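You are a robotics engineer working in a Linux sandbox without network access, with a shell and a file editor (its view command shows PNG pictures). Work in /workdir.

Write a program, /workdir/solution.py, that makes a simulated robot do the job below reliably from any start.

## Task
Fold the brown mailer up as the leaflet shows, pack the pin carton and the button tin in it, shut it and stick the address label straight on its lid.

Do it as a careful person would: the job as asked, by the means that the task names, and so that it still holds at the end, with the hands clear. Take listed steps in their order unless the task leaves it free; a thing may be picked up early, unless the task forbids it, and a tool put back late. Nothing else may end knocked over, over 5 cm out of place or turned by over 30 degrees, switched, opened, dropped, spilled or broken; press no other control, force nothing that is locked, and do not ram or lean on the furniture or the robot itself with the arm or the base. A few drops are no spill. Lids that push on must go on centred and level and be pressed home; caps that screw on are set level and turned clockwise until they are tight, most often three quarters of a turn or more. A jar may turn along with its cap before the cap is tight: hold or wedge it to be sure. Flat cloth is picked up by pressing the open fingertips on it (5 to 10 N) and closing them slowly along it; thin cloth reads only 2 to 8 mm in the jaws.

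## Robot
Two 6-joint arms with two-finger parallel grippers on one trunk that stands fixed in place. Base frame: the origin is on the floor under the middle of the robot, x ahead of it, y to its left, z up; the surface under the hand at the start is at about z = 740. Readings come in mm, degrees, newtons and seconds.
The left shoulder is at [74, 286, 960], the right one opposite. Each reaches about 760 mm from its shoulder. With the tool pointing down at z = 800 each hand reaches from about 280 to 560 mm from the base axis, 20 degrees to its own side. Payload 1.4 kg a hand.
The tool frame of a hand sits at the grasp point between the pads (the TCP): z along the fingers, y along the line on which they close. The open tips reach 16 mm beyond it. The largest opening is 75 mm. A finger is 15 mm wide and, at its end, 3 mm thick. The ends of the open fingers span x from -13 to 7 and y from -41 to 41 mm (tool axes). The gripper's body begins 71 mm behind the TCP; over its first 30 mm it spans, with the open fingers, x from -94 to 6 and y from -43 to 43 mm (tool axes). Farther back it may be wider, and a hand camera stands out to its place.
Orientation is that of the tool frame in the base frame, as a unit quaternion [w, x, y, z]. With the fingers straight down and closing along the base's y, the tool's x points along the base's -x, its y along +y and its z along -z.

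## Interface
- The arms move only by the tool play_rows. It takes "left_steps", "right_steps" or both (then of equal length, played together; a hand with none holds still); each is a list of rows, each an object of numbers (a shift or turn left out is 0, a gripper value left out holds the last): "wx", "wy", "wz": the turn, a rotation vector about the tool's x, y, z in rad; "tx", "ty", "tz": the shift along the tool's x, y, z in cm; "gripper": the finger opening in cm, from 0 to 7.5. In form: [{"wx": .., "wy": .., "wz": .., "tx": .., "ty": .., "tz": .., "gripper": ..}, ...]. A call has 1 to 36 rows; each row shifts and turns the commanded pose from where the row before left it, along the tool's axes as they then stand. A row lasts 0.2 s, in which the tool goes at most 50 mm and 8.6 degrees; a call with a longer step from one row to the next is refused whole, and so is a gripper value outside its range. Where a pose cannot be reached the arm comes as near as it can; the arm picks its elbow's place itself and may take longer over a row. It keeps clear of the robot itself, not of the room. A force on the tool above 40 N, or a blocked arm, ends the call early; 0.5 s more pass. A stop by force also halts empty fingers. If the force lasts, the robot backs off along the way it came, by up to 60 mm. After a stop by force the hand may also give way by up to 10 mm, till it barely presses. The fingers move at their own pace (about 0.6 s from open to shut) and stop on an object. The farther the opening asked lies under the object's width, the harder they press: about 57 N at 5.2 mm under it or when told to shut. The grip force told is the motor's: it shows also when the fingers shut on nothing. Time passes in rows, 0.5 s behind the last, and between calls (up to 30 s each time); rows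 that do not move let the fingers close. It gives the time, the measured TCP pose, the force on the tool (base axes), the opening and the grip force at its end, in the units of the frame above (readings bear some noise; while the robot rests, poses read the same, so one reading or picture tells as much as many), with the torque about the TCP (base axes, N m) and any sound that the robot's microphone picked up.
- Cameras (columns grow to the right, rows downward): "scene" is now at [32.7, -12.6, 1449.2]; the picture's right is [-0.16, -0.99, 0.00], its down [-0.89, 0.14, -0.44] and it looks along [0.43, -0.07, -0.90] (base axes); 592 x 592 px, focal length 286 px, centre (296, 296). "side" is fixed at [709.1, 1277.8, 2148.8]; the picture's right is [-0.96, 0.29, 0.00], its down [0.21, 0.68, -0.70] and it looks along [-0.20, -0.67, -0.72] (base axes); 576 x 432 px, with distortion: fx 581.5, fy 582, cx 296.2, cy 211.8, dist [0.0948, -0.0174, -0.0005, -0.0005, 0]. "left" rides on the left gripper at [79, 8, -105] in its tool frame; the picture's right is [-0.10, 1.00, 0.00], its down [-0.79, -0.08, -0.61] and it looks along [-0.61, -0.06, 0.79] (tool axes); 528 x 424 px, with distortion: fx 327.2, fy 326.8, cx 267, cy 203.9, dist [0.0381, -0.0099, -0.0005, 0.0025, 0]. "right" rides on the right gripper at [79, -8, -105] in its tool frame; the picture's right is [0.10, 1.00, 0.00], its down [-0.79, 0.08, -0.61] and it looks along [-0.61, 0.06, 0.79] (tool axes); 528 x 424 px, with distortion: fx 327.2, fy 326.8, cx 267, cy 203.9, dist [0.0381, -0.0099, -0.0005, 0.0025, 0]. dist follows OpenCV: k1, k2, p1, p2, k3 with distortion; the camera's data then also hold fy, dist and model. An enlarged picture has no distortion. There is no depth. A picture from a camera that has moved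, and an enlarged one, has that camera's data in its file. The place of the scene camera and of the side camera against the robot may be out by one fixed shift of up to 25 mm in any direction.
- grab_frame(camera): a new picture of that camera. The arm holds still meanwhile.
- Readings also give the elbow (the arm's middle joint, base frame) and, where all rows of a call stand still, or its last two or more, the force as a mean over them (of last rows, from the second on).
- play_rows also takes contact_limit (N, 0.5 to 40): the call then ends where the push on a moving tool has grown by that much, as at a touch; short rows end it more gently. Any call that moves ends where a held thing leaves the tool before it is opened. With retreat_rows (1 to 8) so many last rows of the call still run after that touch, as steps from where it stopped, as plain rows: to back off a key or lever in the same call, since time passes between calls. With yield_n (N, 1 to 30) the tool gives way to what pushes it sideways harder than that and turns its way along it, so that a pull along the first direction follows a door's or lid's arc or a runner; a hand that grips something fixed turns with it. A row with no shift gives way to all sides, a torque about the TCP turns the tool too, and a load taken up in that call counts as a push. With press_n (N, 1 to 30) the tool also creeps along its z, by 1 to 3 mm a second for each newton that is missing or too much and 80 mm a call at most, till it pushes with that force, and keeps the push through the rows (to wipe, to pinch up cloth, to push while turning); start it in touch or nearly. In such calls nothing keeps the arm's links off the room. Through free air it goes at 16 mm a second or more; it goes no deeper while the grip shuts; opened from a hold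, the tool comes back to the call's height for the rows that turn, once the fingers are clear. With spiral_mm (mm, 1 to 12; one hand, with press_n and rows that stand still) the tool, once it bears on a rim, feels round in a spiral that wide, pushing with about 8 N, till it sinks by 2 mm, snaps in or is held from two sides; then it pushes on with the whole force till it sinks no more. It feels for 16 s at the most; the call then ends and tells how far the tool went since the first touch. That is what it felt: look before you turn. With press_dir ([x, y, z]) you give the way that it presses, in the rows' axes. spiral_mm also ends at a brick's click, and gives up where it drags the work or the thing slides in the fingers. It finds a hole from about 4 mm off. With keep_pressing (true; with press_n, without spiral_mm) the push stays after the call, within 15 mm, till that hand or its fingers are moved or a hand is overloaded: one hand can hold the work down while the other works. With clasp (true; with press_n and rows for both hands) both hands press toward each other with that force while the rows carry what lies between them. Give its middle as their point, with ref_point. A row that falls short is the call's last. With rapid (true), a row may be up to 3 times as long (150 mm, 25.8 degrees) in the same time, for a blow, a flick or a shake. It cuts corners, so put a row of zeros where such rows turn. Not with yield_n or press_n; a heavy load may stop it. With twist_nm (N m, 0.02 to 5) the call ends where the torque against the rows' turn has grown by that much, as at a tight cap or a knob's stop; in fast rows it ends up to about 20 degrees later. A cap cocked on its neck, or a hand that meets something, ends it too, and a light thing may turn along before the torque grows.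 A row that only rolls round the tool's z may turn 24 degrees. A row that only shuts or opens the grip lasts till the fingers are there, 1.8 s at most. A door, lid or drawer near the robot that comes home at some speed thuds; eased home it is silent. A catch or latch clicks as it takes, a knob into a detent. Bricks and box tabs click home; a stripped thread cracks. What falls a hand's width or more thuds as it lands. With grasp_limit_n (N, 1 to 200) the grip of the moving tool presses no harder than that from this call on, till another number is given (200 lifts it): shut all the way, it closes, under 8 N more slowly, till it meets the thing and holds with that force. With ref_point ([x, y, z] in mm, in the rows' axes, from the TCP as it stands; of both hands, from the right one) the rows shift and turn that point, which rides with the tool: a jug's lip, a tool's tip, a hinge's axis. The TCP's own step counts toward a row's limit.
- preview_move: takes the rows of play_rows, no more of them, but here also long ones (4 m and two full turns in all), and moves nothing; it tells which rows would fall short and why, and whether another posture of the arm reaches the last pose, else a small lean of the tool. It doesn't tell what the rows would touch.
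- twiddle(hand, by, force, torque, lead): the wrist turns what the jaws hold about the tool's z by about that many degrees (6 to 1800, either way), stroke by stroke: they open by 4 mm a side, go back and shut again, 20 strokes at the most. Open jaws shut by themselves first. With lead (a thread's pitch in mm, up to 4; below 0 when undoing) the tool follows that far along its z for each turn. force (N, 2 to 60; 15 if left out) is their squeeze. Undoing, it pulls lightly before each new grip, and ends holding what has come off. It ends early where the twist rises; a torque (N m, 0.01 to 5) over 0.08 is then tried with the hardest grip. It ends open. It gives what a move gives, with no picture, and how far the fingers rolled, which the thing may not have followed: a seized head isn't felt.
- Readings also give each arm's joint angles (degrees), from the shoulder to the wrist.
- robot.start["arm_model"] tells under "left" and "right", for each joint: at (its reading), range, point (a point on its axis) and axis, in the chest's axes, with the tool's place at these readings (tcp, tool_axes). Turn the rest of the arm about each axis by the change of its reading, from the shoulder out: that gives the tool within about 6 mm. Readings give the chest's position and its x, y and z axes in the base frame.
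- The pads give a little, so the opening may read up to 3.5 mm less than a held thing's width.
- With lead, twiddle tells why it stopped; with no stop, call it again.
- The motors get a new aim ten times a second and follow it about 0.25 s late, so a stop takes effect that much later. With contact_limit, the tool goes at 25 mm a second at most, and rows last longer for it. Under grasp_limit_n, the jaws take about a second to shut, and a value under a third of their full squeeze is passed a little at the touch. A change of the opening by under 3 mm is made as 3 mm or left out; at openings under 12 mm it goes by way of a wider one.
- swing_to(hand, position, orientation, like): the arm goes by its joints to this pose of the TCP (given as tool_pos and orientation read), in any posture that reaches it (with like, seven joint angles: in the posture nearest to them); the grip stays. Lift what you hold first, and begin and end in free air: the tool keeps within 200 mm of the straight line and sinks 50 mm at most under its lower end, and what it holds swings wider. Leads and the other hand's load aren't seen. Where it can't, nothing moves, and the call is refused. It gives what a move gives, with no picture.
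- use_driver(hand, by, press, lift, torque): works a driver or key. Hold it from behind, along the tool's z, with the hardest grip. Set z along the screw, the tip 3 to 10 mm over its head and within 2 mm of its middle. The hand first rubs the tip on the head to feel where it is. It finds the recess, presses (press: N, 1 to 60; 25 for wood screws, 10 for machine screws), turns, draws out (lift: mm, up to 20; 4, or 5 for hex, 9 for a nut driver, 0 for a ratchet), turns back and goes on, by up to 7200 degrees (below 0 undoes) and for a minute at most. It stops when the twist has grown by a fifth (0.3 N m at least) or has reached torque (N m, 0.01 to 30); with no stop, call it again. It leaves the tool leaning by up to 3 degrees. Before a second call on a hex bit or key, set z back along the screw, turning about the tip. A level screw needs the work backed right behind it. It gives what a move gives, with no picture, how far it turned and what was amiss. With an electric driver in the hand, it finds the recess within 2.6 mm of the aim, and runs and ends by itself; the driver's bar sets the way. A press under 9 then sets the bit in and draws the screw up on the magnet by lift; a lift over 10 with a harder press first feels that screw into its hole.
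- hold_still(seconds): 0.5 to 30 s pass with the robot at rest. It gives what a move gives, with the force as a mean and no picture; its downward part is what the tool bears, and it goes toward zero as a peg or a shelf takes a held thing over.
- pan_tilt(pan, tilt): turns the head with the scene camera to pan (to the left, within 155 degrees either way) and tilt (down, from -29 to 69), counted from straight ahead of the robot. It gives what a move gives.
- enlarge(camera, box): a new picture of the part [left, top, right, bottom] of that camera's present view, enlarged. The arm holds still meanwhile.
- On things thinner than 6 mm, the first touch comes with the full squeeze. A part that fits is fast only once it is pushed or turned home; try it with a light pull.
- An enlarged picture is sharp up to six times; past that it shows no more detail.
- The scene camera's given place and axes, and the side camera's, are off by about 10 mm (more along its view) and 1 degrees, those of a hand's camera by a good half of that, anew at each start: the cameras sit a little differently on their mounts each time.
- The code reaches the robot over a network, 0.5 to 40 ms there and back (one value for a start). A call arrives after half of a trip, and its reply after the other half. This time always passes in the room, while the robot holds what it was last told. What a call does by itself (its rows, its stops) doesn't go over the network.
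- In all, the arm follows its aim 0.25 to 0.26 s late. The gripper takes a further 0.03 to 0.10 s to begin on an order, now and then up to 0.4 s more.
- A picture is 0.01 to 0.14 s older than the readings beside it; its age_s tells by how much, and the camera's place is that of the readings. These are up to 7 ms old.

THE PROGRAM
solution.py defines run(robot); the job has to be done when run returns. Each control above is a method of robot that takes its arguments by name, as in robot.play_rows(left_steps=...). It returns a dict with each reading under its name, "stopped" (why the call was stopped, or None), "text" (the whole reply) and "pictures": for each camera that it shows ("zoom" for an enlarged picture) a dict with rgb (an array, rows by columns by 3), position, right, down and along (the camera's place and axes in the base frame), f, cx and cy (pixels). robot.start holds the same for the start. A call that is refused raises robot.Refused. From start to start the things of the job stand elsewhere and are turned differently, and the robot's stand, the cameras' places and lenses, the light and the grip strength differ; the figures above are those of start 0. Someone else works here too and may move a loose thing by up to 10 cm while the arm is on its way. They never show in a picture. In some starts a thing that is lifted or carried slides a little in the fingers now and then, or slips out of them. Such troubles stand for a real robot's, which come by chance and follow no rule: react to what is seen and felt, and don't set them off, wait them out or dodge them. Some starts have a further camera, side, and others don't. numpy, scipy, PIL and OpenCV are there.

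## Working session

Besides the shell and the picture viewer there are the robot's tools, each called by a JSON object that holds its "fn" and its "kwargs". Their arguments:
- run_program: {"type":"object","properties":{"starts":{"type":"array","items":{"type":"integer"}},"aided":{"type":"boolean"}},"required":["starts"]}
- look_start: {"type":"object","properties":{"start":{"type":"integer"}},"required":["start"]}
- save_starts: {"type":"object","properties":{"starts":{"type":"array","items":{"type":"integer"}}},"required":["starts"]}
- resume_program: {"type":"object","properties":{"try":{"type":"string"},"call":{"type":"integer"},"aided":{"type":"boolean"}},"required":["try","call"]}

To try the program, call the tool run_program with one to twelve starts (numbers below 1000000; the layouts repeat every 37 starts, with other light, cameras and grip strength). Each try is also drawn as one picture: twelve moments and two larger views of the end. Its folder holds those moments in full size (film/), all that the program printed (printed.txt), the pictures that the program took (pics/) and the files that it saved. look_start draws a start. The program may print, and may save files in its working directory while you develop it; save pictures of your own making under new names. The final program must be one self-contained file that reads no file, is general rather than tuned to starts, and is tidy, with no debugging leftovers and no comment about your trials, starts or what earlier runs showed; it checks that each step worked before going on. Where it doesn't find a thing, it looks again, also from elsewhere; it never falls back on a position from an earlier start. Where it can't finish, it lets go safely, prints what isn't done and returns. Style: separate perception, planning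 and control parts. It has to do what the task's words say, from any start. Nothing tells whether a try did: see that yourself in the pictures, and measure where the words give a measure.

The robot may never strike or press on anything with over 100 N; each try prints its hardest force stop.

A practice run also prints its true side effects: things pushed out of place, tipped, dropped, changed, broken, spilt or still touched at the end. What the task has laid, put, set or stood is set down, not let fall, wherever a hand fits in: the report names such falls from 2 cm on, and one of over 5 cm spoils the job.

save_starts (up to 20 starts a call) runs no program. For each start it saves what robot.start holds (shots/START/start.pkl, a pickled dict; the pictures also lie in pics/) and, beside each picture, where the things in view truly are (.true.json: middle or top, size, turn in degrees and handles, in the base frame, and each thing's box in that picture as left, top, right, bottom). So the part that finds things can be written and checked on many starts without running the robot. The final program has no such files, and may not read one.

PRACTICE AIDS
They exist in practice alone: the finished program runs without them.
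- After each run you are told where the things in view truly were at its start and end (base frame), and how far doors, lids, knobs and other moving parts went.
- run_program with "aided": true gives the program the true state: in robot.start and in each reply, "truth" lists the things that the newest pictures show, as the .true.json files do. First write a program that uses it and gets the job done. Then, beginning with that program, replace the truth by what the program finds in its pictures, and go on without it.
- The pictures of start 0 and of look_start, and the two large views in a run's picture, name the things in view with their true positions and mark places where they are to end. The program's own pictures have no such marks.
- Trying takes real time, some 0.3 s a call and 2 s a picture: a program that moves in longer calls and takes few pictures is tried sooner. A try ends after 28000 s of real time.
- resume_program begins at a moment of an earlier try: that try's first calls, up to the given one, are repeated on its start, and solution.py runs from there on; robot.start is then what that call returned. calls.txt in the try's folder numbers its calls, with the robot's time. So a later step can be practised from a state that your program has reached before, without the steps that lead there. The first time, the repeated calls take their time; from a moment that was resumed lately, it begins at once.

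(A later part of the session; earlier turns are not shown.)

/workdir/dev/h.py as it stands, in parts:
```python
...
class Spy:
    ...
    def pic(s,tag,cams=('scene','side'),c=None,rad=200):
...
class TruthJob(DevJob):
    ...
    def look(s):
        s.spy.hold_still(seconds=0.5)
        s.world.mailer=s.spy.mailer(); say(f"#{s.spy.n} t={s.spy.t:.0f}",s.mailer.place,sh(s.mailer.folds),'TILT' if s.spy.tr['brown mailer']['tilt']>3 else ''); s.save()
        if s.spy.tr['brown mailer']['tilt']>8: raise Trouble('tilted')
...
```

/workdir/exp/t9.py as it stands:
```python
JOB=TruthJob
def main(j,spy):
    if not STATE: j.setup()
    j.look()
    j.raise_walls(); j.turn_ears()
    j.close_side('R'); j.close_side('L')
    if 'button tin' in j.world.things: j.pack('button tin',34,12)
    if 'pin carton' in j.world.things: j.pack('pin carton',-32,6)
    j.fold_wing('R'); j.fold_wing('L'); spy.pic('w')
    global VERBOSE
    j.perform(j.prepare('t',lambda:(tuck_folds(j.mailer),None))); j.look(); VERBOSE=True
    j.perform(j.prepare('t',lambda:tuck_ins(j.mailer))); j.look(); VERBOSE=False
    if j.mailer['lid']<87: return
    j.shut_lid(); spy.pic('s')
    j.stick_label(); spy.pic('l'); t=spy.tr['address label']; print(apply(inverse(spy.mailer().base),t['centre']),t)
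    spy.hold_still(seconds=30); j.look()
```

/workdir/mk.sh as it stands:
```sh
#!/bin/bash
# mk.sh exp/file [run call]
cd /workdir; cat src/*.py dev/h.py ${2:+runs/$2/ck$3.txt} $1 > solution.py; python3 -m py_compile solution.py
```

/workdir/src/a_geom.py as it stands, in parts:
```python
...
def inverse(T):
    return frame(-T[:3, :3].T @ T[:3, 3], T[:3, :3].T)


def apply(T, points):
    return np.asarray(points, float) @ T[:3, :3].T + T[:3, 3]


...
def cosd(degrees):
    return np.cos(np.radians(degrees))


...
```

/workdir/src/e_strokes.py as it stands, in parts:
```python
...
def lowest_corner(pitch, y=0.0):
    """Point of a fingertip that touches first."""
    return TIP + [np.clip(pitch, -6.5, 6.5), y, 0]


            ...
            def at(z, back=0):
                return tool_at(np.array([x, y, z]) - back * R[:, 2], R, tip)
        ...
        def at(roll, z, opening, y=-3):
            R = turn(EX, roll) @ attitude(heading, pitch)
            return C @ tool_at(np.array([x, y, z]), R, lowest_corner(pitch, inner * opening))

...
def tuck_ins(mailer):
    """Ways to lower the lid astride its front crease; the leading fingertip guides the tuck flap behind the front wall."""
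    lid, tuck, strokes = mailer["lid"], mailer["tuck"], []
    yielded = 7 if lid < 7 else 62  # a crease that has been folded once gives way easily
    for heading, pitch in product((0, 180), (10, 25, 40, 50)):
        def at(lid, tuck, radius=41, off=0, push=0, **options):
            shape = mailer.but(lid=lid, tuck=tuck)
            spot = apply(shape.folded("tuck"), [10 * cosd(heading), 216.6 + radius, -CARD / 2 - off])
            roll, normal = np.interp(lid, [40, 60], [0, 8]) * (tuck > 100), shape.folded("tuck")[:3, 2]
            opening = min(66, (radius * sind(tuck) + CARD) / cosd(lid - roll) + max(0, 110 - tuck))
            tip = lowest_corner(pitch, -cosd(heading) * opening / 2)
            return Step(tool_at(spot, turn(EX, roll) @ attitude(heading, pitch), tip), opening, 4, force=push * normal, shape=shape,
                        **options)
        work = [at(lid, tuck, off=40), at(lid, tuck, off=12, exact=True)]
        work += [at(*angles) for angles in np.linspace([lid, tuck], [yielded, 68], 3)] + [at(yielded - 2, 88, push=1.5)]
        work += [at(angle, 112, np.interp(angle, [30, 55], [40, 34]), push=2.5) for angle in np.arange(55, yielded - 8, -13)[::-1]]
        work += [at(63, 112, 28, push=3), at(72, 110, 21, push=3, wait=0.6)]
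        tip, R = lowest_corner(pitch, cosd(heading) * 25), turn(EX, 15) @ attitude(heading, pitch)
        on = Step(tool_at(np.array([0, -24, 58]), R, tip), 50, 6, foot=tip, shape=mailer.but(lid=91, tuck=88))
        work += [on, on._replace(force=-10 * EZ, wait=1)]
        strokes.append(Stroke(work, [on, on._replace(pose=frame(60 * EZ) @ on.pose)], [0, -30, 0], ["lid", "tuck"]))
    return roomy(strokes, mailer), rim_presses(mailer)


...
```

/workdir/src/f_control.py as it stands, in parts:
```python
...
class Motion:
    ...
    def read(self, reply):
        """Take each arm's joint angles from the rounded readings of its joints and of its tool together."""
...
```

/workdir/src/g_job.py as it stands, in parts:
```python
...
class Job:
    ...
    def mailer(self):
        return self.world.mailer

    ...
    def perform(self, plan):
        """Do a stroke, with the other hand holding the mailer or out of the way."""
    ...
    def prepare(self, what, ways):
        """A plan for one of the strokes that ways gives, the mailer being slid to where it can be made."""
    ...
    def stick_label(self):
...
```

{"fn": "resume_program", "kwargs": {"try": "092_start28", "call": 442, "aided": true}}

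```text
start 28: the program ran to its end; ended at 1451 s after 70 calls; force stops 0; side effects: none; picture: runs/095_start28/film.png
truly, at the start (base frame, mm): brown mailer middle [403.0, -1.0, 741.0], turned -98.0 degrees; pin carton middle [676.0, 223.0, 748.0], turned -140.0 degrees; brown mailer inside top [406.0, -2.0, 743.0], turned -98.0 degrees; button tin middle [388.0, 336.0, 748.0], turned 18.0 degrees; address label middle [608.0, -337.0, 815.0], turned -78.0 degrees; brown mailer right front ear middle [307.0, -103.0, 741.0], turned to -0.0 degrees (shut 90.0, open 0.0); brown mailer left front ear middle [337.0, 122.0, 741.0], turned to -0.0 degrees (shut 90.0, open 0.0); brown mailer right outer wall middle [386.0, -123.0, 741.0], turned to -0.0 degrees (shut 90.0, open 0.0); brown mailer left wall top middle [423.0, 152.0, 741.0], turned to 0.0 degrees (shut 90.0, open 0.0); brown mailer left inner wall middle [427.0, 184.0, 741.0], turned to 0.0 degrees (shut 90.0, open 0.0); brown mailer left outer wall middle [419.0, 120.0, 741.0], turned to -0.0 degrees (shut 90.0, open 0.0); brown mailer right wall top middle [382.0, -155.0, 741.0], turned to 0.0 degrees (shut 90.0, open 0.0); brown mailer front wall middle [321.0, 10.0, 741.0], turned to -0.0 degrees (shut 90.0, open 0.0); brown mailer right inner wall middle [378.0, -186.0, 741.0], turned to 0.0 degrees (shut 90.0, open 0.0); brown mailer right back ear middle [468.0, -125.0, 741.0], turned to 0.0 degrees (shut 90.0, open 0.0); brown mailer left back ear middle [498.0, 101.0, 741.0], turned to 0.0 degrees (shut 90.0, open 0.0)
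truly, at the end (base frame, mm): brown mailer middle [447.0, 0.0, 741.0], turned -86.0 degrees; pin carton middle [444.0, 33.0, 751.0], turned -176.0 degrees; brown mailer inside top [451.0, 1.0, 743.0], turned -86.0 degrees; button tin middle [453.0, -34.0, 751.0], turned 3.0 degrees; address label middle [608.0, -337.0, 815.0], turned -78.0 degrees; brown mailer right lid wing middle [451.0, -77.0, 814.0], turned to 102.7 degrees (shut 90.0, open 0.0); brown mailer right wall top middle [454.0, -90.0, 799.0], turned to 92.5 degrees (shut 90.0, open 0.0); brown mailer right front ear middle [424.0, -92.0, 769.0], turned to 89.5 degrees (shut 90.0, open 0.0); brown mailer right outer wall middle [454.0, -93.0, 771.0], turned to 89.5 degrees (shut 90.0, open 0.0); brown mailer right inner wall middle [453.0, -86.0, 771.0], turned to 86.8 degrees (shut 90.0, open 0.0); brown mailer tuck flap middle [391.0, -4.0, 858.0], turned to 45.9 degrees (shut 90.0, open 0.0); brown mailer lid middle [458.0, 1.0, 831.0], turned to 52.6 degrees (shut 90.0, open 0.0); brown mailer front wall middle [393.0, -4.0, 770.0], turned to 90.3 degrees (shut 90.0, open 0.0); brown mailer back wall middle [500.0, 5.0, 771.0], turned to 90.8 degrees (shut 90.0, open 0.0); brown mailer left wall top middle [440.0, 90.0, 800.0], turned to 84.0 degrees (shut 90.0, open 0.0); brown mailer left inner wall middle [440.0, 87.0, 772.0], turned to 95.2 degrees (shut 90.0, open 0.0)
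truly, parts that move: brown mailer right front ear turns from 90 (shut) to 0 (open) degrees: -0 at the start, -0 to 89.5 on the way, 89.5 at the end; brown mailer left front ear turns from 90 (shut) to 0 (open) degrees: -0 at the start, -0 to 89.5 on the way, 89.5 at the end; brown mailer right outer wall turns from 90 (shut) to 0 (open) degrees: -0 at the start, -0 to 89.6 on the way, 89.5 at the end; brown mailer left wall top turns from 90 (shut) to 0 (open) degrees: 0 at the start, 0 to 84 on the way, 84 at the end; brown mailer left inner wall turns from 90 (shut) to 0 (open) degrees: 0 at the start, 0 to 95.3 on the way, 95.2 at the end; brown mailer left outer wall turns from 90 (shut) to 0 (open) degrees: -0 at the start, -0 to 89.6 on the way, 89.6 at the end; brown mailer right wall top turns from 90 (shut) to 0 (open) degrees: 0 at the start, 0 to 92.5 on the way, 92.5 at the end; brown mailer front wall turns from 90 (shut) to 0 (open) degrees: -0 at the start, -0 to 90.3 on the way, 90.3 at the end
   3. -86.] front=90 back=90 oR=90 tR=92 iR=87 beR=90 feR=90 wR=103 oL=90 tL=84 iL=95 beL=90 feL=90 wL=103 
  do left z=[ 0.7  0.  -0.7] at=[-70.  51. 258.] n=16  cpu=1
#479 t=1368 [447.   1. -86.] front=90 back=90 tuck=47 oR=90 tR=92 iR=87 beR=90 feR=90 wR=103 oL=90 tL=84 iL=95 beL=90 feL=90 wL=103 
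  do left z=[ 0.8  0.  -0.6] at=[  2.  82. 236.] n=17 hold [ 96. -16.  76.] cpu=2
    485 r tip=[ 89. -10.  68.] e=[-0.  1.  0.] F=[ 0.  0. -3.] w=0/40 B=[0. 0.],0,0 
    486 r tip=[ 90. -13.  64.] e=[ 0. -1.  2.] F=[ 1. -1.  2.] w=0/40 B=[0. 0.],0,0 
    487 r tip=[ 91. -15.  59.] e=[-22.  18.  18.] F=[-0.  2. 14.] w=0/40 B=[ 1. -0.],0,0 
    492 l tip=[ 13.  65. 209.] e=[0. 2. 4.] F=[-4. -8. -2.] w=66/0 B=[ 1. -0.],0,0 
    493 l tip=[ 13.  57. 197.] e=[-1.  2.  1.] F=[2. 8. 1.] w=66/0 B=[ 1. -0.],0,0 
    494 l tip=[ 13.  47. 190.] e=[0. 3. 2.] F=[3. 8. 2.] w=66/0 B=[ 1. -0.],0,0 tuck=54 lid=4
    495 l tip=[ 15.  39. 182.] e=[1. 3. 4.] F=[2. 6. 2.] w=66/0 B=[ 1. -0.],0,0 tuck=59 lid=8
    496 l tip=[ 14.  43. 171.] e=[4. 6. 8.] F=[-3. -7.  2.] w=66/0 B=[ 1. -0.],0,0 tuck=62 lid=13
    497 l tip=[ 16.  40. 159.] e=[ 6.  4. 12.] F=[0. 2. 6.] w=40/0 B=[ 1. -0.],0,0 tuck=49 lid=19
    498 l tip=[ 14.  29. 144.] e=[3. 9. 7.] F=[2. 7. 3.] w=43/0 B=[0. 0.],0,0 lid=30
    499 l tip=[ 14.  14. 129.] e=[2. 5. 6.] F=[1. 6. 2.] w=46/0 B=[-0. -1.],1,0 lid=44
    500 l tip=[ 14.   7. 114.] e=[1. 4. 5.] F=[0. 4. 2.] w=50/0 B=[-0. -1.],1,0 lid=56
    501 l tip=[ 15.  -0. 100.] e=[1. 3. 5.] F=[2. 4. 1.] w=52/0 B=[-0. -1.],1,0 lid=67
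    502 l tip=[16. -0. 96.] e=[1. 3. 5.] F=[ 2.  4. -0.] w=50/0 B=[-0. -1.],1,0 lid=70
    503 l tip=[16. -1. 91.] e=[1. 4. 7.] F=[-1. -2.  3.] w=52/0 B=[-0. -1.],1,0 lid=75
    504 l tip=[  5. -46.  60.] e=[2. 3. 4.] F=[1. 3. 0.] w=50/0 B=[-0. -1.],1,0 tuck=47 lid=86
    505 l tip=[  1. -47.  56.] e=[24. 27. 30.] F=[-1. -1. 12.] w=50/2 B=[-0. -1.],1,0 tuck=44
    506 l tip=[  4. -45.  61.] e=[2. 3. 5.] F=[1. 0. 0.] w=50/0 B=[ 1. -1.],1,0 
    507 l tip=[  3. -48. 119.] e=[1. 1. 2.] F=[ 2. -1. -4.] w=50/0 B=[ 1. -1.],1,0 tuck=46 lid=56
    509 r tip=[ 89. -12.  63.] e=[ 0. -0.  1.] F=[ 1. -1. -2.] w=0/41 B=[ 1. -0.],0,0 
    510 r tip=[ 89. -13.  68.] e=[-0. -1.  0.] F=[ 0.  0. -3.] w=0/40 B=[ 1. -0.],0,0 
    511 r tip=[111. -28. 127.] e=[-1. -1.  2.] F=[-1.  5. -1.] w=0/40 B=[ 1. -0.],0,0 
#512 t=1451 [447.   0. -86.] front=90 back=91 lid=53 tuck=46 oR=90 tR=92 iR=87 beR=90 feR=90 wR=103 oL=90 tL=84 iL=95 beL=90 feL=90 wL=103 
real 257 cpu 2
```

```bash
cd /workdir && python3 - <<'EOF'
s=open('src/e_strokes.py').read()
s=s.replace('''    yielded = 7 if lid < 7 else 62  # a crease that has been folded once gives way easily
''','')
a=s.index('        work = [at(lid, tuck, off=40)'); b=s.index('        tip, R = lowest_corner(pitch, cosd(heading) * 25)')
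s=s[:a]+'''        lowered = [(angle, tuck + (angle - lid) / 6, np.interp(angle, [25, 55], [18, 41])) for angle in np.linspace(lid, 62, 5)]
        work = [at(*lowered[0], off=40), at(*lowered[0], off=12, exact=True)] + [at(*row, push=0.7) for row in lowered]
        work += [at(62, 75, 43, push=1.5), at(59, 90, 42, push=2), at(55, 112, 37, push=3, wait=0.6), at(63, 112, 30, push=3),
                 at(73, 110, 21, push=3, wait=0.6)]
'''+s[b:]
s=s.replace("opening = min(66, (radius","opening = min(72, (radius")
open('src/e_strokes.py','w').write(s)
open('exp/t9.py','w').write('''JOB=TruthJob
def main(j,spy):
    global VERBOSE
    VERBOSE=True
    j.perform(j.prepare('t',lambda:tuck_ins(j.mailer))); j.look(); VERBOSE=False
    if j.mailer['lid']<87: return
    j.stick_label(); spy.pic('l'); t=spy.tr['address label']; print(apply(inverse(spy.mailer().base),t['centre']),t)
''')
EOF
./mk.sh exp/t9.py 095_start28 479
```

```text
(no output)
```

{"fn": "resume_program", "kwargs": {"try": "095_start28", "call": 479, "aided": true}}

```text
start 28: the program ran to its end; ended at 1474 s after 44 calls; force stops 0; side effects: pc box back is still touched; picture: runs/096_start28/film.png
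truly, at the start (base frame, mm): brown mailer middle [403.0, -1.0, 741.0], turned -98.0 degrees; pin carton middle [676.0, 223.0, 748.0], turned -140.0 degrees; brown mailer inside top [406.0, -2.0, 743.0], turned -98.0 degrees; button tin middle [388.0, 336.0, 748.0], turned 18.0 degrees; address label middle [608.0, -337.0, 815.0], turned -78.0 degrees; brown mailer right front ear middle [307.0, -103.0, 741.0], turned to -0.0 degrees (shut 90.0, open 0.0); brown mailer left front ear middle [337.0, 122.0, 741.0], turned to -0.0 degrees (shut 90.0, open 0.0); brown mailer right outer wall middle [386.0, -123.0, 741.0], turned to -0.0 degrees (shut 90.0, open 0.0); brown mailer left wall top middle [423.0, 152.0, 741.0], turned to 0.0 degrees (shut 90.0, open 0.0); brown mailer left inner wall middle [427.0, 184.0, 741.0], turned to 0.0 degrees (shut 90.0, open 0.0); brown mailer left outer wall middle [419.0, 120.0, 741.0], turned to -0.0 degrees (shut 90.0, open 0.0); brown mailer right wall top middle [382.0, -155.0, 741.0], turned to 0.0 degrees (shut 90.0, open 0.0); brown mailer front wall middle [321.0, 10.0, 741.0], turned to -0.0 degrees (shut 90.0, open 0.0); brown mailer right inner wall middle [378.0, -186.0, 741.0], turned to 0.0 degrees (shut 90.0, open 0.0); brown mailer right back ear middle [468.0, -125.0, 741.0], turned to 0.0 degrees (shut 90.0, open 0.0); brown mailer left back ear middle [498.0, 101.0, 741.0], turned to 0.0 degrees (shut 90.0, open 0.0)
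truly, at the end (base frame, mm): brown mailer middle [220.0, -388.0, 812.0], turned 137.0 degrees; pin carton middle [231.0, -411.0, 758.0], turned 26.0 degrees; brown mailer inside top [217.0, -391.0, 812.0], turned 137.0 degrees; address label middle [608.0, -337.0, 815.0], turned -78.0 degrees; brown mailer right wall top middle [224.0, -421.0, 914.0], turned to 92.3 degrees (shut 90.0, open 0.0); brown mailer right lid wing middle [226.0, -474.0, 912.0], turned to 102.6 degrees (shut 90.0, open 0.0); brown mailer right outer wall middle [212.0, -395.0, 910.0], turned to 89.5 degrees (shut 90.0, open 0.0); brown mailer tuck flap middle [282.0, -539.0, 857.0], turned to 52.0 degrees (shut 90.0, open 0.0); brown mailer lid middle [226.0, -502.0, 837.0], turned to 14.8 degrees (shut 90.0, open 0.0); brown mailer front wall middle [279.0, -389.0, 826.0], turned to 89.8 degrees (shut 90.0, open 0.0); brown mailer back wall middle [183.0, -437.0, 814.0], turned to 89.5 degrees (shut 90.0, open 0.0); brown mailer left wall top middle [261.0, -456.0, 742.0], turned to 91.9 degrees (shut 90.0, open 0.0); brown mailer left inner wall middle [249.0, -431.0, 737.0], turned to 88.5 degrees (shut 90.0, open 0.0); brown mailer left front ear middle [277.0, -417.0, 737.0], turned to 89.5 degrees (shut 90.0, open 0.0); brown mailer left outer wall middle [251.0, -432.0, 731.0], turned to 89.8 degrees (shut 90.0, open 0.0)
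truly, parts that move: brown mailer right front ear turns from 90 (shut) to 0 (open) degrees: -0 at the start, -0 to -0 on the way, -0 at the end; brown mailer left front ear turns from 90 (shut) to 0 (open) degrees: -0 at the start, -0 to 90.1 on the way, 89.5 at the end; brown mailer right outer wall turns from 90 (shut) to 0 (open) degrees: -0 at the start, -0 to 89.5 on the way, 89.5 at the end; brown mailer left wall top turns from 90 (shut) to 0 (open) degrees: 0 at the start, 0 to 92.3 on the way, 91.9 at the end; brown mailer left inner wall turns from 90 (shut) to 0 (open) degrees: 0 at the start, 0 to 95.8 on the way, 88.5 at the end; brown mailer left outer wall turns from 90 (shut) to 0 (open) degrees: -0 at the start, -0 to 90.4 on the way, 89.8 at the end; brown mailer right wall top turns from 90 (shut) to 0 (open) degrees: 0 at the start, 0 to 92.5 on the way, 92.3 at the end; brown mailer front wall turns from 90 (shut) to 0 (open) degrees: -0 at the start, -0 to 89.9 on the way, 89.8 at the end
=[-0.8  0.  -0.6] at=[ -2. 103. 221.] n=16 hold [-96. -20.  76.] cpu=3
    496 l tip=[-90.  -9.  71.] e=[0. 3. 2.] F=[-0. -1. -1.] w=0/42 B=[0. 0.],0,0 
    497 l tip=[-90. -12.  64.] e=[0. 0. 2.] F=[-1. -0.  3.] w=0/42 B=[0. 0.],0,0 
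    498 l tip=[-93. -17.  59.] e=[24. 34. 25.] F=[ 0.  0. 17.] w=0/42 B=[-1.  0.],0,0 
    502 r tip=[-13.  85. 189.] e=[-0.  1. -0.] F=[-3. 10.  2.] w=72/0 B=[-1.  0.],0,0 
    503 r tip=[-12.  75. 179.] e=[ 1.  2. -0.] F=[-2.  8.  2.] w=72/0 B=[-1.  0.],0,0 tuck=48 lid=3
    504 r tip=[-13.  47. 174.] e=[-1.  4.  3.] F=[-2.  7.  2.] w=72/0 B=[-1.  0.],0,0 tuck=55 lid=13
    505 r tip=[-12.  13. 154.] e=[ 0.  1. -0.] F=[-2.  6.  0.] w=72/0 B=[-1.  0.],0,0 tuck=49 lid=3
    506 r tip=[-14.  -6. 134.] e=[-2. 15.  6.] F=[-1.  6.  1.] w=72/2 B=[-1.  0.],0,0 lid=16
    507 r tip=[-18. -19. 107.] e=[-6. 19. 15.] F=[ 5.  0. 11.] w=73/5 B=[-1.  0.],0,0 tuck=53 lid=34
    508 r tip=[-21. -10. 101.] e=[-9. 18. 20.] F=[ 6. -7. 20.] w=72/4 B=[-1.  0.],0,0 tuck=66 lid=32 back=89
    509 r tip=[-20.  -3. 101.] e=[-9. 12. 20.] F=[ 8. -8. 25.] w=72/4 B=[-1.  0.],0,0 lid=36 back=84
   ! 510 ['stopped in row 6 (right hand): the held thing left the tool; the commanded pose is now the measured one']
    512 r tip=[-21.   6. 107.] e=[-8.  6. 14.] F=[ 3. -3. 11.] w=58/16 B=[-1.  1.],1,0 tL=90 tuck=79 lid=24 iL=90 back=88
    513 r tip=[-21.   9. 106.] e=[-8. 12. 17.] F=[ 4. -5. 15.] w=55/10 B=[-1.  1.],1,0 tuck=84
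    514 r tip=[-22.  10. 104.] e=[-8. 16. 22.] F=[10. -8. 23.] w=55/12 B=[-1.  1.],1,0 tuck=86 lid=29 back=84
    515 r tip=[-19.  -7.  92.] e=[-15.  43.  36.] F=[-7.  7.  6.] w=52/22 B=[0. 0.],0,0 tuck=88 lid=32 back=91
    516 r tip=[-18.  -9.  87.] e=[-40.  68.  60.] F=[-1.  1. 17.] w=52/21 B=[0. 0.],0,0 
    517 r tip=[-21.  -5.  95.] e=[-17.  44.  38.] F=[-6.  6.  6.] w=52/22 B=[0. 0.],0,0 
    518 r tip=[-25.  15. 116.] e=[-2.  3. -0.] F=[ 0. -0. -3.] w=52/12 B=[ 18. -62.],-3,1 tuck=90 lid=12 tL=92 iL=87
    520 l tip=[ 195. -484.   60.] e=[ 4. -1. -3.] F=[-4. -1. -2.] w=0/43 B=[ 390. -211.],-134,74 
    521 l tip=[ 195. -483.   63.] e=[ 4.  1. -6.] F=[-1. -0. -3.] w=0/43 B=[ 390. -211.],-134,74 
    522 l tip=[ 221. -481.  117.] e=[ 3.  0. -4.] F=[-2.  0. -2.] w=0/42 B=[ 390. -211.],-133,75 
#523 t=1474 [ 220. -388.  137.] front=90 back=90 lid=15 tuck=52 oR=90 tR=92 iR=87 beR=90 feR=90 wR=103 oL=90 tL=92 iL=88 beL=90 feL=90 wL=88 TILT
                             ^^^^^^^^^^^^^^^^^^^^^^^
<run_path>.Trouble: tilted

real 167 cpu 3
```

```bash
cd /workdir && ls && wc -l src/*.py dev/*.py && cat mk.sh && cat src/a_geom.py src/b_model.py
```

```text
__pycache__
dev
exp
mk.sh
old
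pics
runs
shots
solution.py
src
start0
  288 src/a_geom.py
  129 src/b_model.py
  334 src/d_plan.py
  464 src/e_strokes.py
  136 src/f_control.py
  186 src/g_job.py
   47 dev/flat.py
  122 dev/h.py
   72 dev/lib.py
   15 dev/mont.py
 1793 total
#!/bin/bash
# mk.sh exp/file [run call]
cd /workdir; cat src/*.py dev/h.py ${2:+runs/$2/ck$3.txt} $1 > solution.py; python3 -m py_compile solution.py
import re
from collections import namedtuple
from functools import cached_property
from itertools import groupby, product

import cv2
import numpy as np
from scipy.ndimage import map_coordinates
from scipy.optimize import least_squares
from scipy.sparse import coo_matrix
from scipy.sparse.csgraph import dijkstra
from scipy.spatial.transform import Rotation

HANDS = ("left", "right")
EX, EY, EZ = np.eye(3)


class Trouble(Exception):
    """A step could not be done."""


# =========================================================================== geometry

def rot(vector):
    """Rotation matrices of rotation vectors (rad)."""
    vector = np.asarray(vector, float)
    if vector.ndim == 1:
        return cv2.Rodrigues(vector)[0]
    return Rotation.from_rotvec(vector.reshape(-1, 3)).as_matrix().reshape(vector.shape + (3,))


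def rotvec(matrix):
    return Rotation.from_matrix(matrix[:3, :3]).as_rotvec()


def turn(axis, degrees):
    return rot(np.radians(degrees)[..., None] * np.asarray(axis, float))


def frame(position=(0, 0, 0), rotation=np.eye(3)):
    T = np.zeros(np.broadcast_shapes(np.shape(position)[:-1], np.shape(rotation)[:-2]) + (4, 4))
    T[..., :3, :3], T[..., :3, 3], T[..., 3, 3] = rotation, position, 1
    return T


def small_frame(six):
    """Frame of a rotation vector followed by a shift."""
    return frame(six[3:], rot(six[:3]))


def level_frame(place, z):
    """Frames of places (x, y, yaw) at a height."""
    place = np.asarray(place, float)
    return frame(place * [1, 1, 0] + z * EZ, turn(EZ, place[..., 2]))


def inverse(T):
    return frame(-T[:3, :3].T @ T[:3, 3], T[:3, :3].T)


def apply(T, points):
    return np.asarray(points, float) @ T[:3, :3].T + T[:3, 3]


def about(point, axis, degrees):
    """Frame that turns about a line."""
    R = turn(axis, degrees)
    return frame(point - R @ point, R)


def norm(v):
    return np.linalg.norm(v, axis=-1)


def unit(v):
    return v / np.maximum(norm(v)[..., None], 1e-12)


def sind(degrees):
    return np.sin(np.radians(degrees))


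def cosd(degrees):
    return np.cos(np.radians(degrees))


def bearing(v):
    return np.degrees(np.arctan2(v[..., 1], v[..., 0]))


def wrap(degrees, period=360):
    return (degrees + period / 2) % period - period / 2


def gap(A, B):
    """Distance (mm) and angle (degrees) between frames."""
    cosine = ((A[..., :3, :3] * B[..., :3, :3]).sum((-1, -2)) - 1) / 2
    return norm(A[..., :3, 3] - B[..., :3, 3]), np.degrees(np.arccos(np.clip(cosine, -1, 1)))


def blend(A, B, share):
    share = np.asarray(share)[..., None]
    step = rotvec(A[:3, :3].T @ B[:3, :3])
    return frame(A[:3, 3] + share * (B[:3, 3] - A[:3, 3]), A[:3, :3] @ rot(step * share))


def between(A, B, mm, degrees):
    """Frames that lead from A to B in steps no longer than given."""
    far, angle = gap(A, B)
    count = int(max(1, np.ceil(far / mm), np.ceil(angle / degrees)))
    return blend(A, B, np.arange(1, count + 1) / count)


def rectangle(length, width):
    return np.array([[1, -1, 0], [1, 1, 0], [-1, 1, 0], [-1, -1, 0]]) * [length / 2, width / 2, 0]


def along_outline(outline, spacing, trim=0):
    """Points along an anticlockwise outline, and the outward normal at each."""
    points, normals = [], []
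    for a, b in zip(outline, np.roll(outline, -1, 0)):
        length = norm(b - a)
        count = int(np.ceil((length - 2 * trim) / spacing))
        for i in range(count):
            points.append(a + unit(b - a) * (trim + (i + 0.5) * (length - 2 * trim) / count))
            normals.append(np.cross(unit(b - a), EZ))
    return np.array(points), np.array(normals)


class Prism:
    """A convex anticlockwise outline with a thickness, placed by a frame at its middle plane."""

    def __init__(self, T, outline, thickness):
        self.T, self.outline, self.thickness = T, outline, thickness
        sides = unit(np.roll(outline, -1, 0) - outline)
        self.normals = np.c_[sides[:, 1], -sides[:, 0]] @ T[:3, :2].T
        self.limits = (self.normals * apply(T, outline)).sum(1)

    def at(self, T):
        return Prism(T, self.outline, self.thickness)

    def distance(self, points):
        beside = (points @ self.normals.T - self.limits).max(-1)
        above = np.abs((points - self.T[:3, 3]) @ self.T[:3, 2]) - self.thickness / 2
        return np.hypot(np.maximum(beside, 0), np.maximum(above, 0)) + np.minimum(np.maximum(beside, above), 0)


# =========================================================================== the robot

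JOINTS = [0, 1, 3, 4, 5, 6]
LOW, HIGH = np.radians([[-148, -88, 2, -88, 2, -118], [173, 118, 175, 88, 178, 118]])
SHOULDER = np.array([60, -300, 960.0])
UPPER_ARM, FOREARM, CRANK = 264.0, np.hypot(245, 60), np.arctan2(60, 245)
BEAM = Prism(frame([40, 0, 819]), rectangle(244, 800), 86)
TIP = np.array([0, 0, 16.0])


def attitude(heading, pitch=0, roll=0):
    """Tool rotation: fingers down with the body towards heading, tipped forward, rolled about the heading."""
    return turn(EZ, heading) @ turn(EX, roll) @ turn(EY, -pitch) @ np.diag([-1.0, 1, -1])


def tool_at(point, rotation, tip=TIP):
    """Tool frame that puts a point of the tool at a point."""
    return frame(point - rotation @ tip, rotation)


def tool_frame(reply, hand):
    w, x, y, z = reply[hand + "_orientation"]
    return frame(reply[hand + "_tool_pos"], Rotation.from_quat([x, y, z, w]).as_matrix())


def linkage(q, side):
    """Tool frames of joint angles, and a point on and the direction of each joint's axis."""
    q1, q2, q3, q4, q5, q6 = np.moveaxis(q, -1, 0)[..., None]
    out, across = np.cos(q1) * EX + np.sin(q1) * EY, np.cos(q1) * EY - np.sin(q1) * EX

    def leaning(angle):
        return np.cos(angle) * EZ + np.sin(angle) * out

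    shoulder = SHOULDER + 20 * out
    elbow = shoulder + UPPER_ARM * leaning(q2)
    cuff = elbow + FOREARM * leaning(q2 + q3 - CRANK)
    ahead, below = leaning(q2 + q3 + q4), leaning(q2 + q3 + q4 + np.pi / 2)
    wrist = cuff + 74 * ahead
    z = np.sin(q5) * ahead + np.cos(q5) * across
    x = np.cos(q6) * below + np.sin(q6) * np.cross(z, below)
    mirror = np.array([1, -side, 1.0])
    T = frame((wrist + 166.3 * z + 44 * x) * mirror,
              np.stack([x * mirror, np.cross(z * mirror, x * mirror), z * mirror], -1))
    points = np.stack([SHOULDER + 0 * out, shoulder, elbow, cuff, wrist - 39.5 * below, wrist + 35.3 * z], -2)
    axes = np.stack([EZ + 0 * out, across, across, across, below, z], -2)
    return T, points * mirror, axes * mirror * -side


def joint_angles(T, side):
    """Joint angles of tool frames, and how many degrees they keep from the arm's limits."""
    mirror = np.array([1, -side, 1.0])
    x, z = T[..., :3, 0] * mirror, T[..., :3, 2] * mirror
    wrist = T[..., :3, 3] * mirror - 166.3 * z - 44 * x - SHOULDER
    q1 = np.arctan2(wrist[..., 1], wrist[..., 0])
    c, s = np.cos(q1), np.sin(q1)
    dip = np.arctan2(-z[..., 2], z[..., 0] * c + z[..., 1] * s)
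    q5 = np.arccos(np.clip(z[..., 1] * c - z[..., 0] * s, -1, 1))
    below = -np.stack([np.sin(dip) * c, np.sin(dip) * s, np.cos(dip)], -1)
    q6 = np.arctan2((np.cross(z, below) * x).sum(-1), (below * x).sum(-1))
    out, up = norm(wrist[..., :2]) - 20 - 74 * np.cos(dip), wrist[..., 2] + 74 * np.sin(dip)
    bend = np.arccos(np.clip((out ** 2 + up ** 2 - UPPER_ARM ** 2 - FOREARM ** 2) / (2 * UPPER_ARM * FOREARM), -1, 1))
    q2 = np.arctan2(out, up) - np.arctan2(FOREARM * np.sin(bend), UPPER_ARM + FOREARM * np.cos(bend))
    q = np.stack([q1, q2, bend + CRANK, dip - q2 - bend - CRANK + np.pi / 2, q5, q6], -1)
    return q, np.degrees(np.minimum(np.minimum(q - LOW, HIGH - q).min(-1), bend - 0.3))


class Arm:
    """One arm: where its tool truly is for given joint readings, as far as that has been measured."""

    PLAY = np.radians([0.09, 0.07, 0.02, 0.03, 0.08, 0.08])
    FLEX = np.radians([0, 0.081, -0.022, 0.313, 0.176, 0])
    WRIST_PLAY = np.radians([0, 0, 0, 0.15, 0, 0])
    GAIN = np.radians([0.12, -0.28, 0.07, 0.1, -0.21, 0.03])
    MIDDLE = np.radians([40, 35, 75, 60, 90, 0])
    LEAN = about(1000 * EZ, EY, -0.8)
    WEIGHTS = np.triu(np.ones((6, 5)), -1) * np.array([1.47, 0.98, 0.47, 0.4, 0.7]) * 9.81e-3

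    # Balls (x, y, z, radius) in the tool frame that stand for one shut finger and for the rest of the hand.
    FINGER = np.array([(x, radius, z, radius) for z, radius, back, count in
                       ((14, 2, -6, 2), (4, 3, -14, 3), (-7, 4, -23, 3), (-20, 6.5, -33, 3), (-36, 10, -45, 3),
                        (-56, 14, -58, 3)) for x in np.linspace(back, 7 - radius, count)])
    PALM = np.array([(x, y, -86, 16) for x in (-80, -56, -32, -8) for y in (-29, 0, 29)]
                    + [(-44, 0, -125, 36), (15, 0, -122, 12), (45, 0, -118, 12), (84, 0, -112, 25)], float)
    RADII = np.r_[FINGER[:, 3].repeat(2), PALM[:, 3], 36, 42, 50, 45, 50, 50, 50]
    BEHIND_FINGERS, WHOLE = slice(2 * len(FINGER), None), slice(None)

    def __init__(self, start, hand):
        self.hand = hand
        self.side = 1 if hand == "left" else -1
        self.shoulder = SHOULDER * [1, -self.side, 1]
        self.offsets, self.mount_error, self.shift = np.zeros(6), np.zeros(6), np.zeros(3)
        self.q = joint_angles(tool_frame(start, hand), self.side)[0]
        self.aim = self.q.copy()
        self.way = np.zeros(6)
        self.opening = start[hand + "_gripper_width"]

    def strain(self, q):
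        """How far the joints lie from their readings through the gears' error and the arm's weight."""
        T, points, axes = linkage(q, self.side)
        hand = (T @ [-40, 0, -90, 1])[..., None, :3]
        centres = np.concatenate([(points[..., 1:4, :] + points[..., 2:5, :]) / 2, points[..., 5:, :], hand], -2)
        levers = self.WEIGHTS @ centres - self.WEIGHTS.sum(1)[:, None] * points
        load = levers[..., 0] * axes[..., 1] - levers[..., 1] * axes[..., 0]
        return self.FLEX * load + self.WRIST_PLAY * np.tanh(load / 0.05) + self.GAIN * (q - self.MIDDLE)

    def pose_at(self, q, way=0):
        true = q + self.strain(q) - self.PLAY * way + self.offsets
        return frame(self.shift) @ self.LEAN @ linkage(true, self.side)[0]

    @property
    def pose(self):
        return self.pose_at(self.q, self.way)

    @property
    def aimed(self):
        return self.pose_at(self.aim)

    def reach(self, goals, exact=True):
        """Joint readings at which the tool is truly at the goals, and the degrees left to the arm's limits."""
        q = joint_angles(inverse(frame(self.shift) @ self.LEAN) @ goals, self.side)[0]
        straight = q[..., 2] - CRANK - 0.3
        q = q - self.offsets
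        if exact:
            q = q - self.strain(q)
        return q, np.degrees(np.minimum(np.minimum(q - LOW, HIGH - q).min(-1), straight))

    @classmethod
    def hand_balls(cls, T, opening):
        finger = cls.FINGER[:, :3] + np.broadcast_to(opening, len(T))[:, None, None] / 2 * EY
        palm = np.broadcast_to(cls.PALM[:, :3], (len(T), len(cls.PALM), 3))
        fingers = np.stack([finger, finger * [1, -1, 1]], 2).reshape(len(T), -1, 3)
        return np.concatenate([fingers, palm], 1) @ T[:, :3, :3].transpose(0, 2, 1) + T[:, None, :3, 3]

    def balls(self, q, opening):
        """Centres of the balls of RADII for rows of joint readings."""
        T, points, axes = linkage(np.atleast_2d(q) + self.offsets, self.side)
        elbow, cuff, outward = points[:, 2], points[:, 3], self.side * axes[:, 4]
        wrist, motor = points[:, 4] - 39.5 * outward, points[:, 4] + 26 * outward
        links = [wrist, motor] + [cuff + (elbow - cuff) * i / 4 for i in range(5)]
        balls = np.concatenate([self.hand_balls(T, opening), np.stack(links, 1)], 1)
        return apply(frame(self.shift) @ self.LEAN, balls)


# =========================================================================== the things of the job

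TABLE = 740.0
TABLE_FRICTION = 0.35
CARD = 2.8
CREASE_SPRING = 0.0115  # N mm for each degree and each mm of a crease's length
ITEM_HEIGHT = 17.0
ITEMS = {"pin carton": (90, 52), "button tin": (80, 50)}
LABEL = (60, 85)


def mirrored(half):
    return half + [(-x, y) for x, y in reversed(half)]


def blank_panels():
    """The flat blank, x to its right and y to its back: name -> (parent, point on the crease, outward, outline)."""
    panels = {
        "base": (None, (0, 0), (0, 1), mirrored([(93.3, -54), (93.3, 54)])),
        "front": ("base", (0, -54), (0, -1),
                  mirrored([(3, -101), (8, -104), (11, -111.6), (89.9, -111.6), (89.9, -54)])),
        "back": ("base", (0, 54), (0, 1), mirrored([(89.9, 54), (89.9, 112)])),
        "lid": ("back", (0, 112), (0, 1), mirrored([(82.3, 112), (82.3, 216.6)])),
        "tuck": ("lid", (0, 216.6), (0, 1),
                 mirrored([(77.5, 216.6), (77.5, 247), (75.7, 256), (70.5, 263.5), (63, 267.5), (55, 268.7)])),
    }
    ear = [(89.9, 57.6), (137, 57.6), (140.3, 61), (140.3, 95), (115, 108.7), (89.9, 110.2)]
    for letter, s in (("R", 1), ("L", -1)):
        sided = {
            "outer": ("base", (93.3, 0), [(93.3, -55.6), (151.2, -55.6), (151.2, 55.6), (93.3, 55.6)]),
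            "top": ("outer" + letter, (151.2, 0), [(151.2, -51.5), (158.1, -51.3), (158.1, 51.3), (151.2, 51.5)]),
            "inner": ("top" + letter, (158.1, 0), [(158.1, -51.3), (215.2, -49), (215.2, 49), (158.1, 51.3)]),
            "back_ear": ("back", (89.9, 83), ear),
            "front_ear": ("front", (89.9, -83), [(x, -y) for x, y in reversed(ear)]),
            "wing": ("lid", (82.3, 164), [(82.3, 115.5), (92, 117.1), (100, 121.1), (108, 127.3), (118, 138.6),
                                          (131.4, 158), (131.4, 193.3), (82.3, 210.6)]),
        }
        for name, (parent, (x, y), outline) in sided.items():
            panels[name + letter] = (parent, (s * x, y), (s, 0), [(s * a, b) for a, b in outline][::s])
    return {name: (parent, np.r_[point, 0.0], np.r_[outward, 0.0], np.c_[outline, np.zeros(len(outline))])
            for name, (parent, point, outward, outline) in panels.items()}


PANELS = blank_panels()
HULLS = {name: outline[cv2.convexHull(outline[:, :2].astype(np.float32), returnPoints=False).ravel()]
         for name, (_, _, _, outline) in PANELS.items()}


def hanging_on(name):
    """A panel and all that turn with it."""
    return [name] + [each for child in PANELS if PANELS[child][0] == name for each in hanging_on(child)]


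def crease_length(name):
    _, _, outward, outline = PANELS[name]
    return np.ptp(outline @ np.cross(outward, EZ))


def side_panels(letter):
    return [name + letter for name in ("outer", "top", "inner", "front_ear", "back_ear")]


class Mailer:
    """Where the mailer lies (x, y, yaw) and how far each crease is folded (degrees).

    Beside the creases, heel is how far the base is tipped to its right, and rear how far to its back.
    """

    def __init__(self, place, **folds):
        self.place = np.array(place, float)
        self.folds = {**dict.fromkeys([*PANELS, "heel", "rear"], 0.0), **folds}
        self.base = level_frame(self.place, TABLE + CARD / 2)
        self.known = {"base": about(93.3 * np.sign(self["heel"]) * EX, EY, self["heel"]) @ about(54 * EY, -EX, self["rear"])}

    def __getitem__(self, name):
        return self.folds[name]

    def but(self, place=None, **folds):
        return Mailer(self.place if place is None else place, **{**self.folds, **folds})

    def towards(self, other, count):
        """Shapes that lead in equal steps to another one."""
        return [self.but(**{name: self[name] + (other[name] - self[name]) * (i + 1) / count for name in self.folds})
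                for i in range(count)]

    def slope(self, name):
        """Degrees between a panel and the table."""
        return np.degrees(np.arccos(np.clip(self.folded(name)[2, 2], -1, 1)))

    def folded(self, name):
        """Frame that takes a panel's points from the flat blank to where they are against the base."""
        if name not in self.known:
            parent, point, outward, _ = PANELS[name]
            self.known[name] = self.folded(parent) @ about(point, [outward[1], -outward[0], 0], self[name])
        return self.known[name]

    def crease(self, name):
        """Frame on a panel's crease, against the base: x along it, y where the panel lies unfolded, z inward."""
        parent, point, outward, _ = PANELS[name]
        return self.folded(parent) @ frame(point, np.c_[[outward[1], -outward[0], 0], outward, EZ])

    @cached_property
    def solids(self):
        return [Prism(self.folded(name), HULLS[name], CARD) for name in PANELS]

    def side_is_home(self, letter):
        return self["outer" + letter] > 80 and self["top" + letter] + self["inner" + letter] > 168

    def holds(self, item):
        corners = apply(inverse(self.base) @ item.T, item.outline)
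        return (np.abs(corners) < [90, 58, 45]).all()

    def lies_flat(self, name):
        return np.abs(apply(self.folded(name), HULLS[name])[:, 2]).max() < 8


class World:
    """What is known of the table and of the things on it."""

    def __init__(self):
        self.mailer = None
        self.things = {}
        self.edge = np.array([1, 0, -330.0])

    def on_table(self, points):
        """How far points lie behind the table's near edge."""
        return points[..., :2] @ self.edge[:2] + self.edge[2]
```

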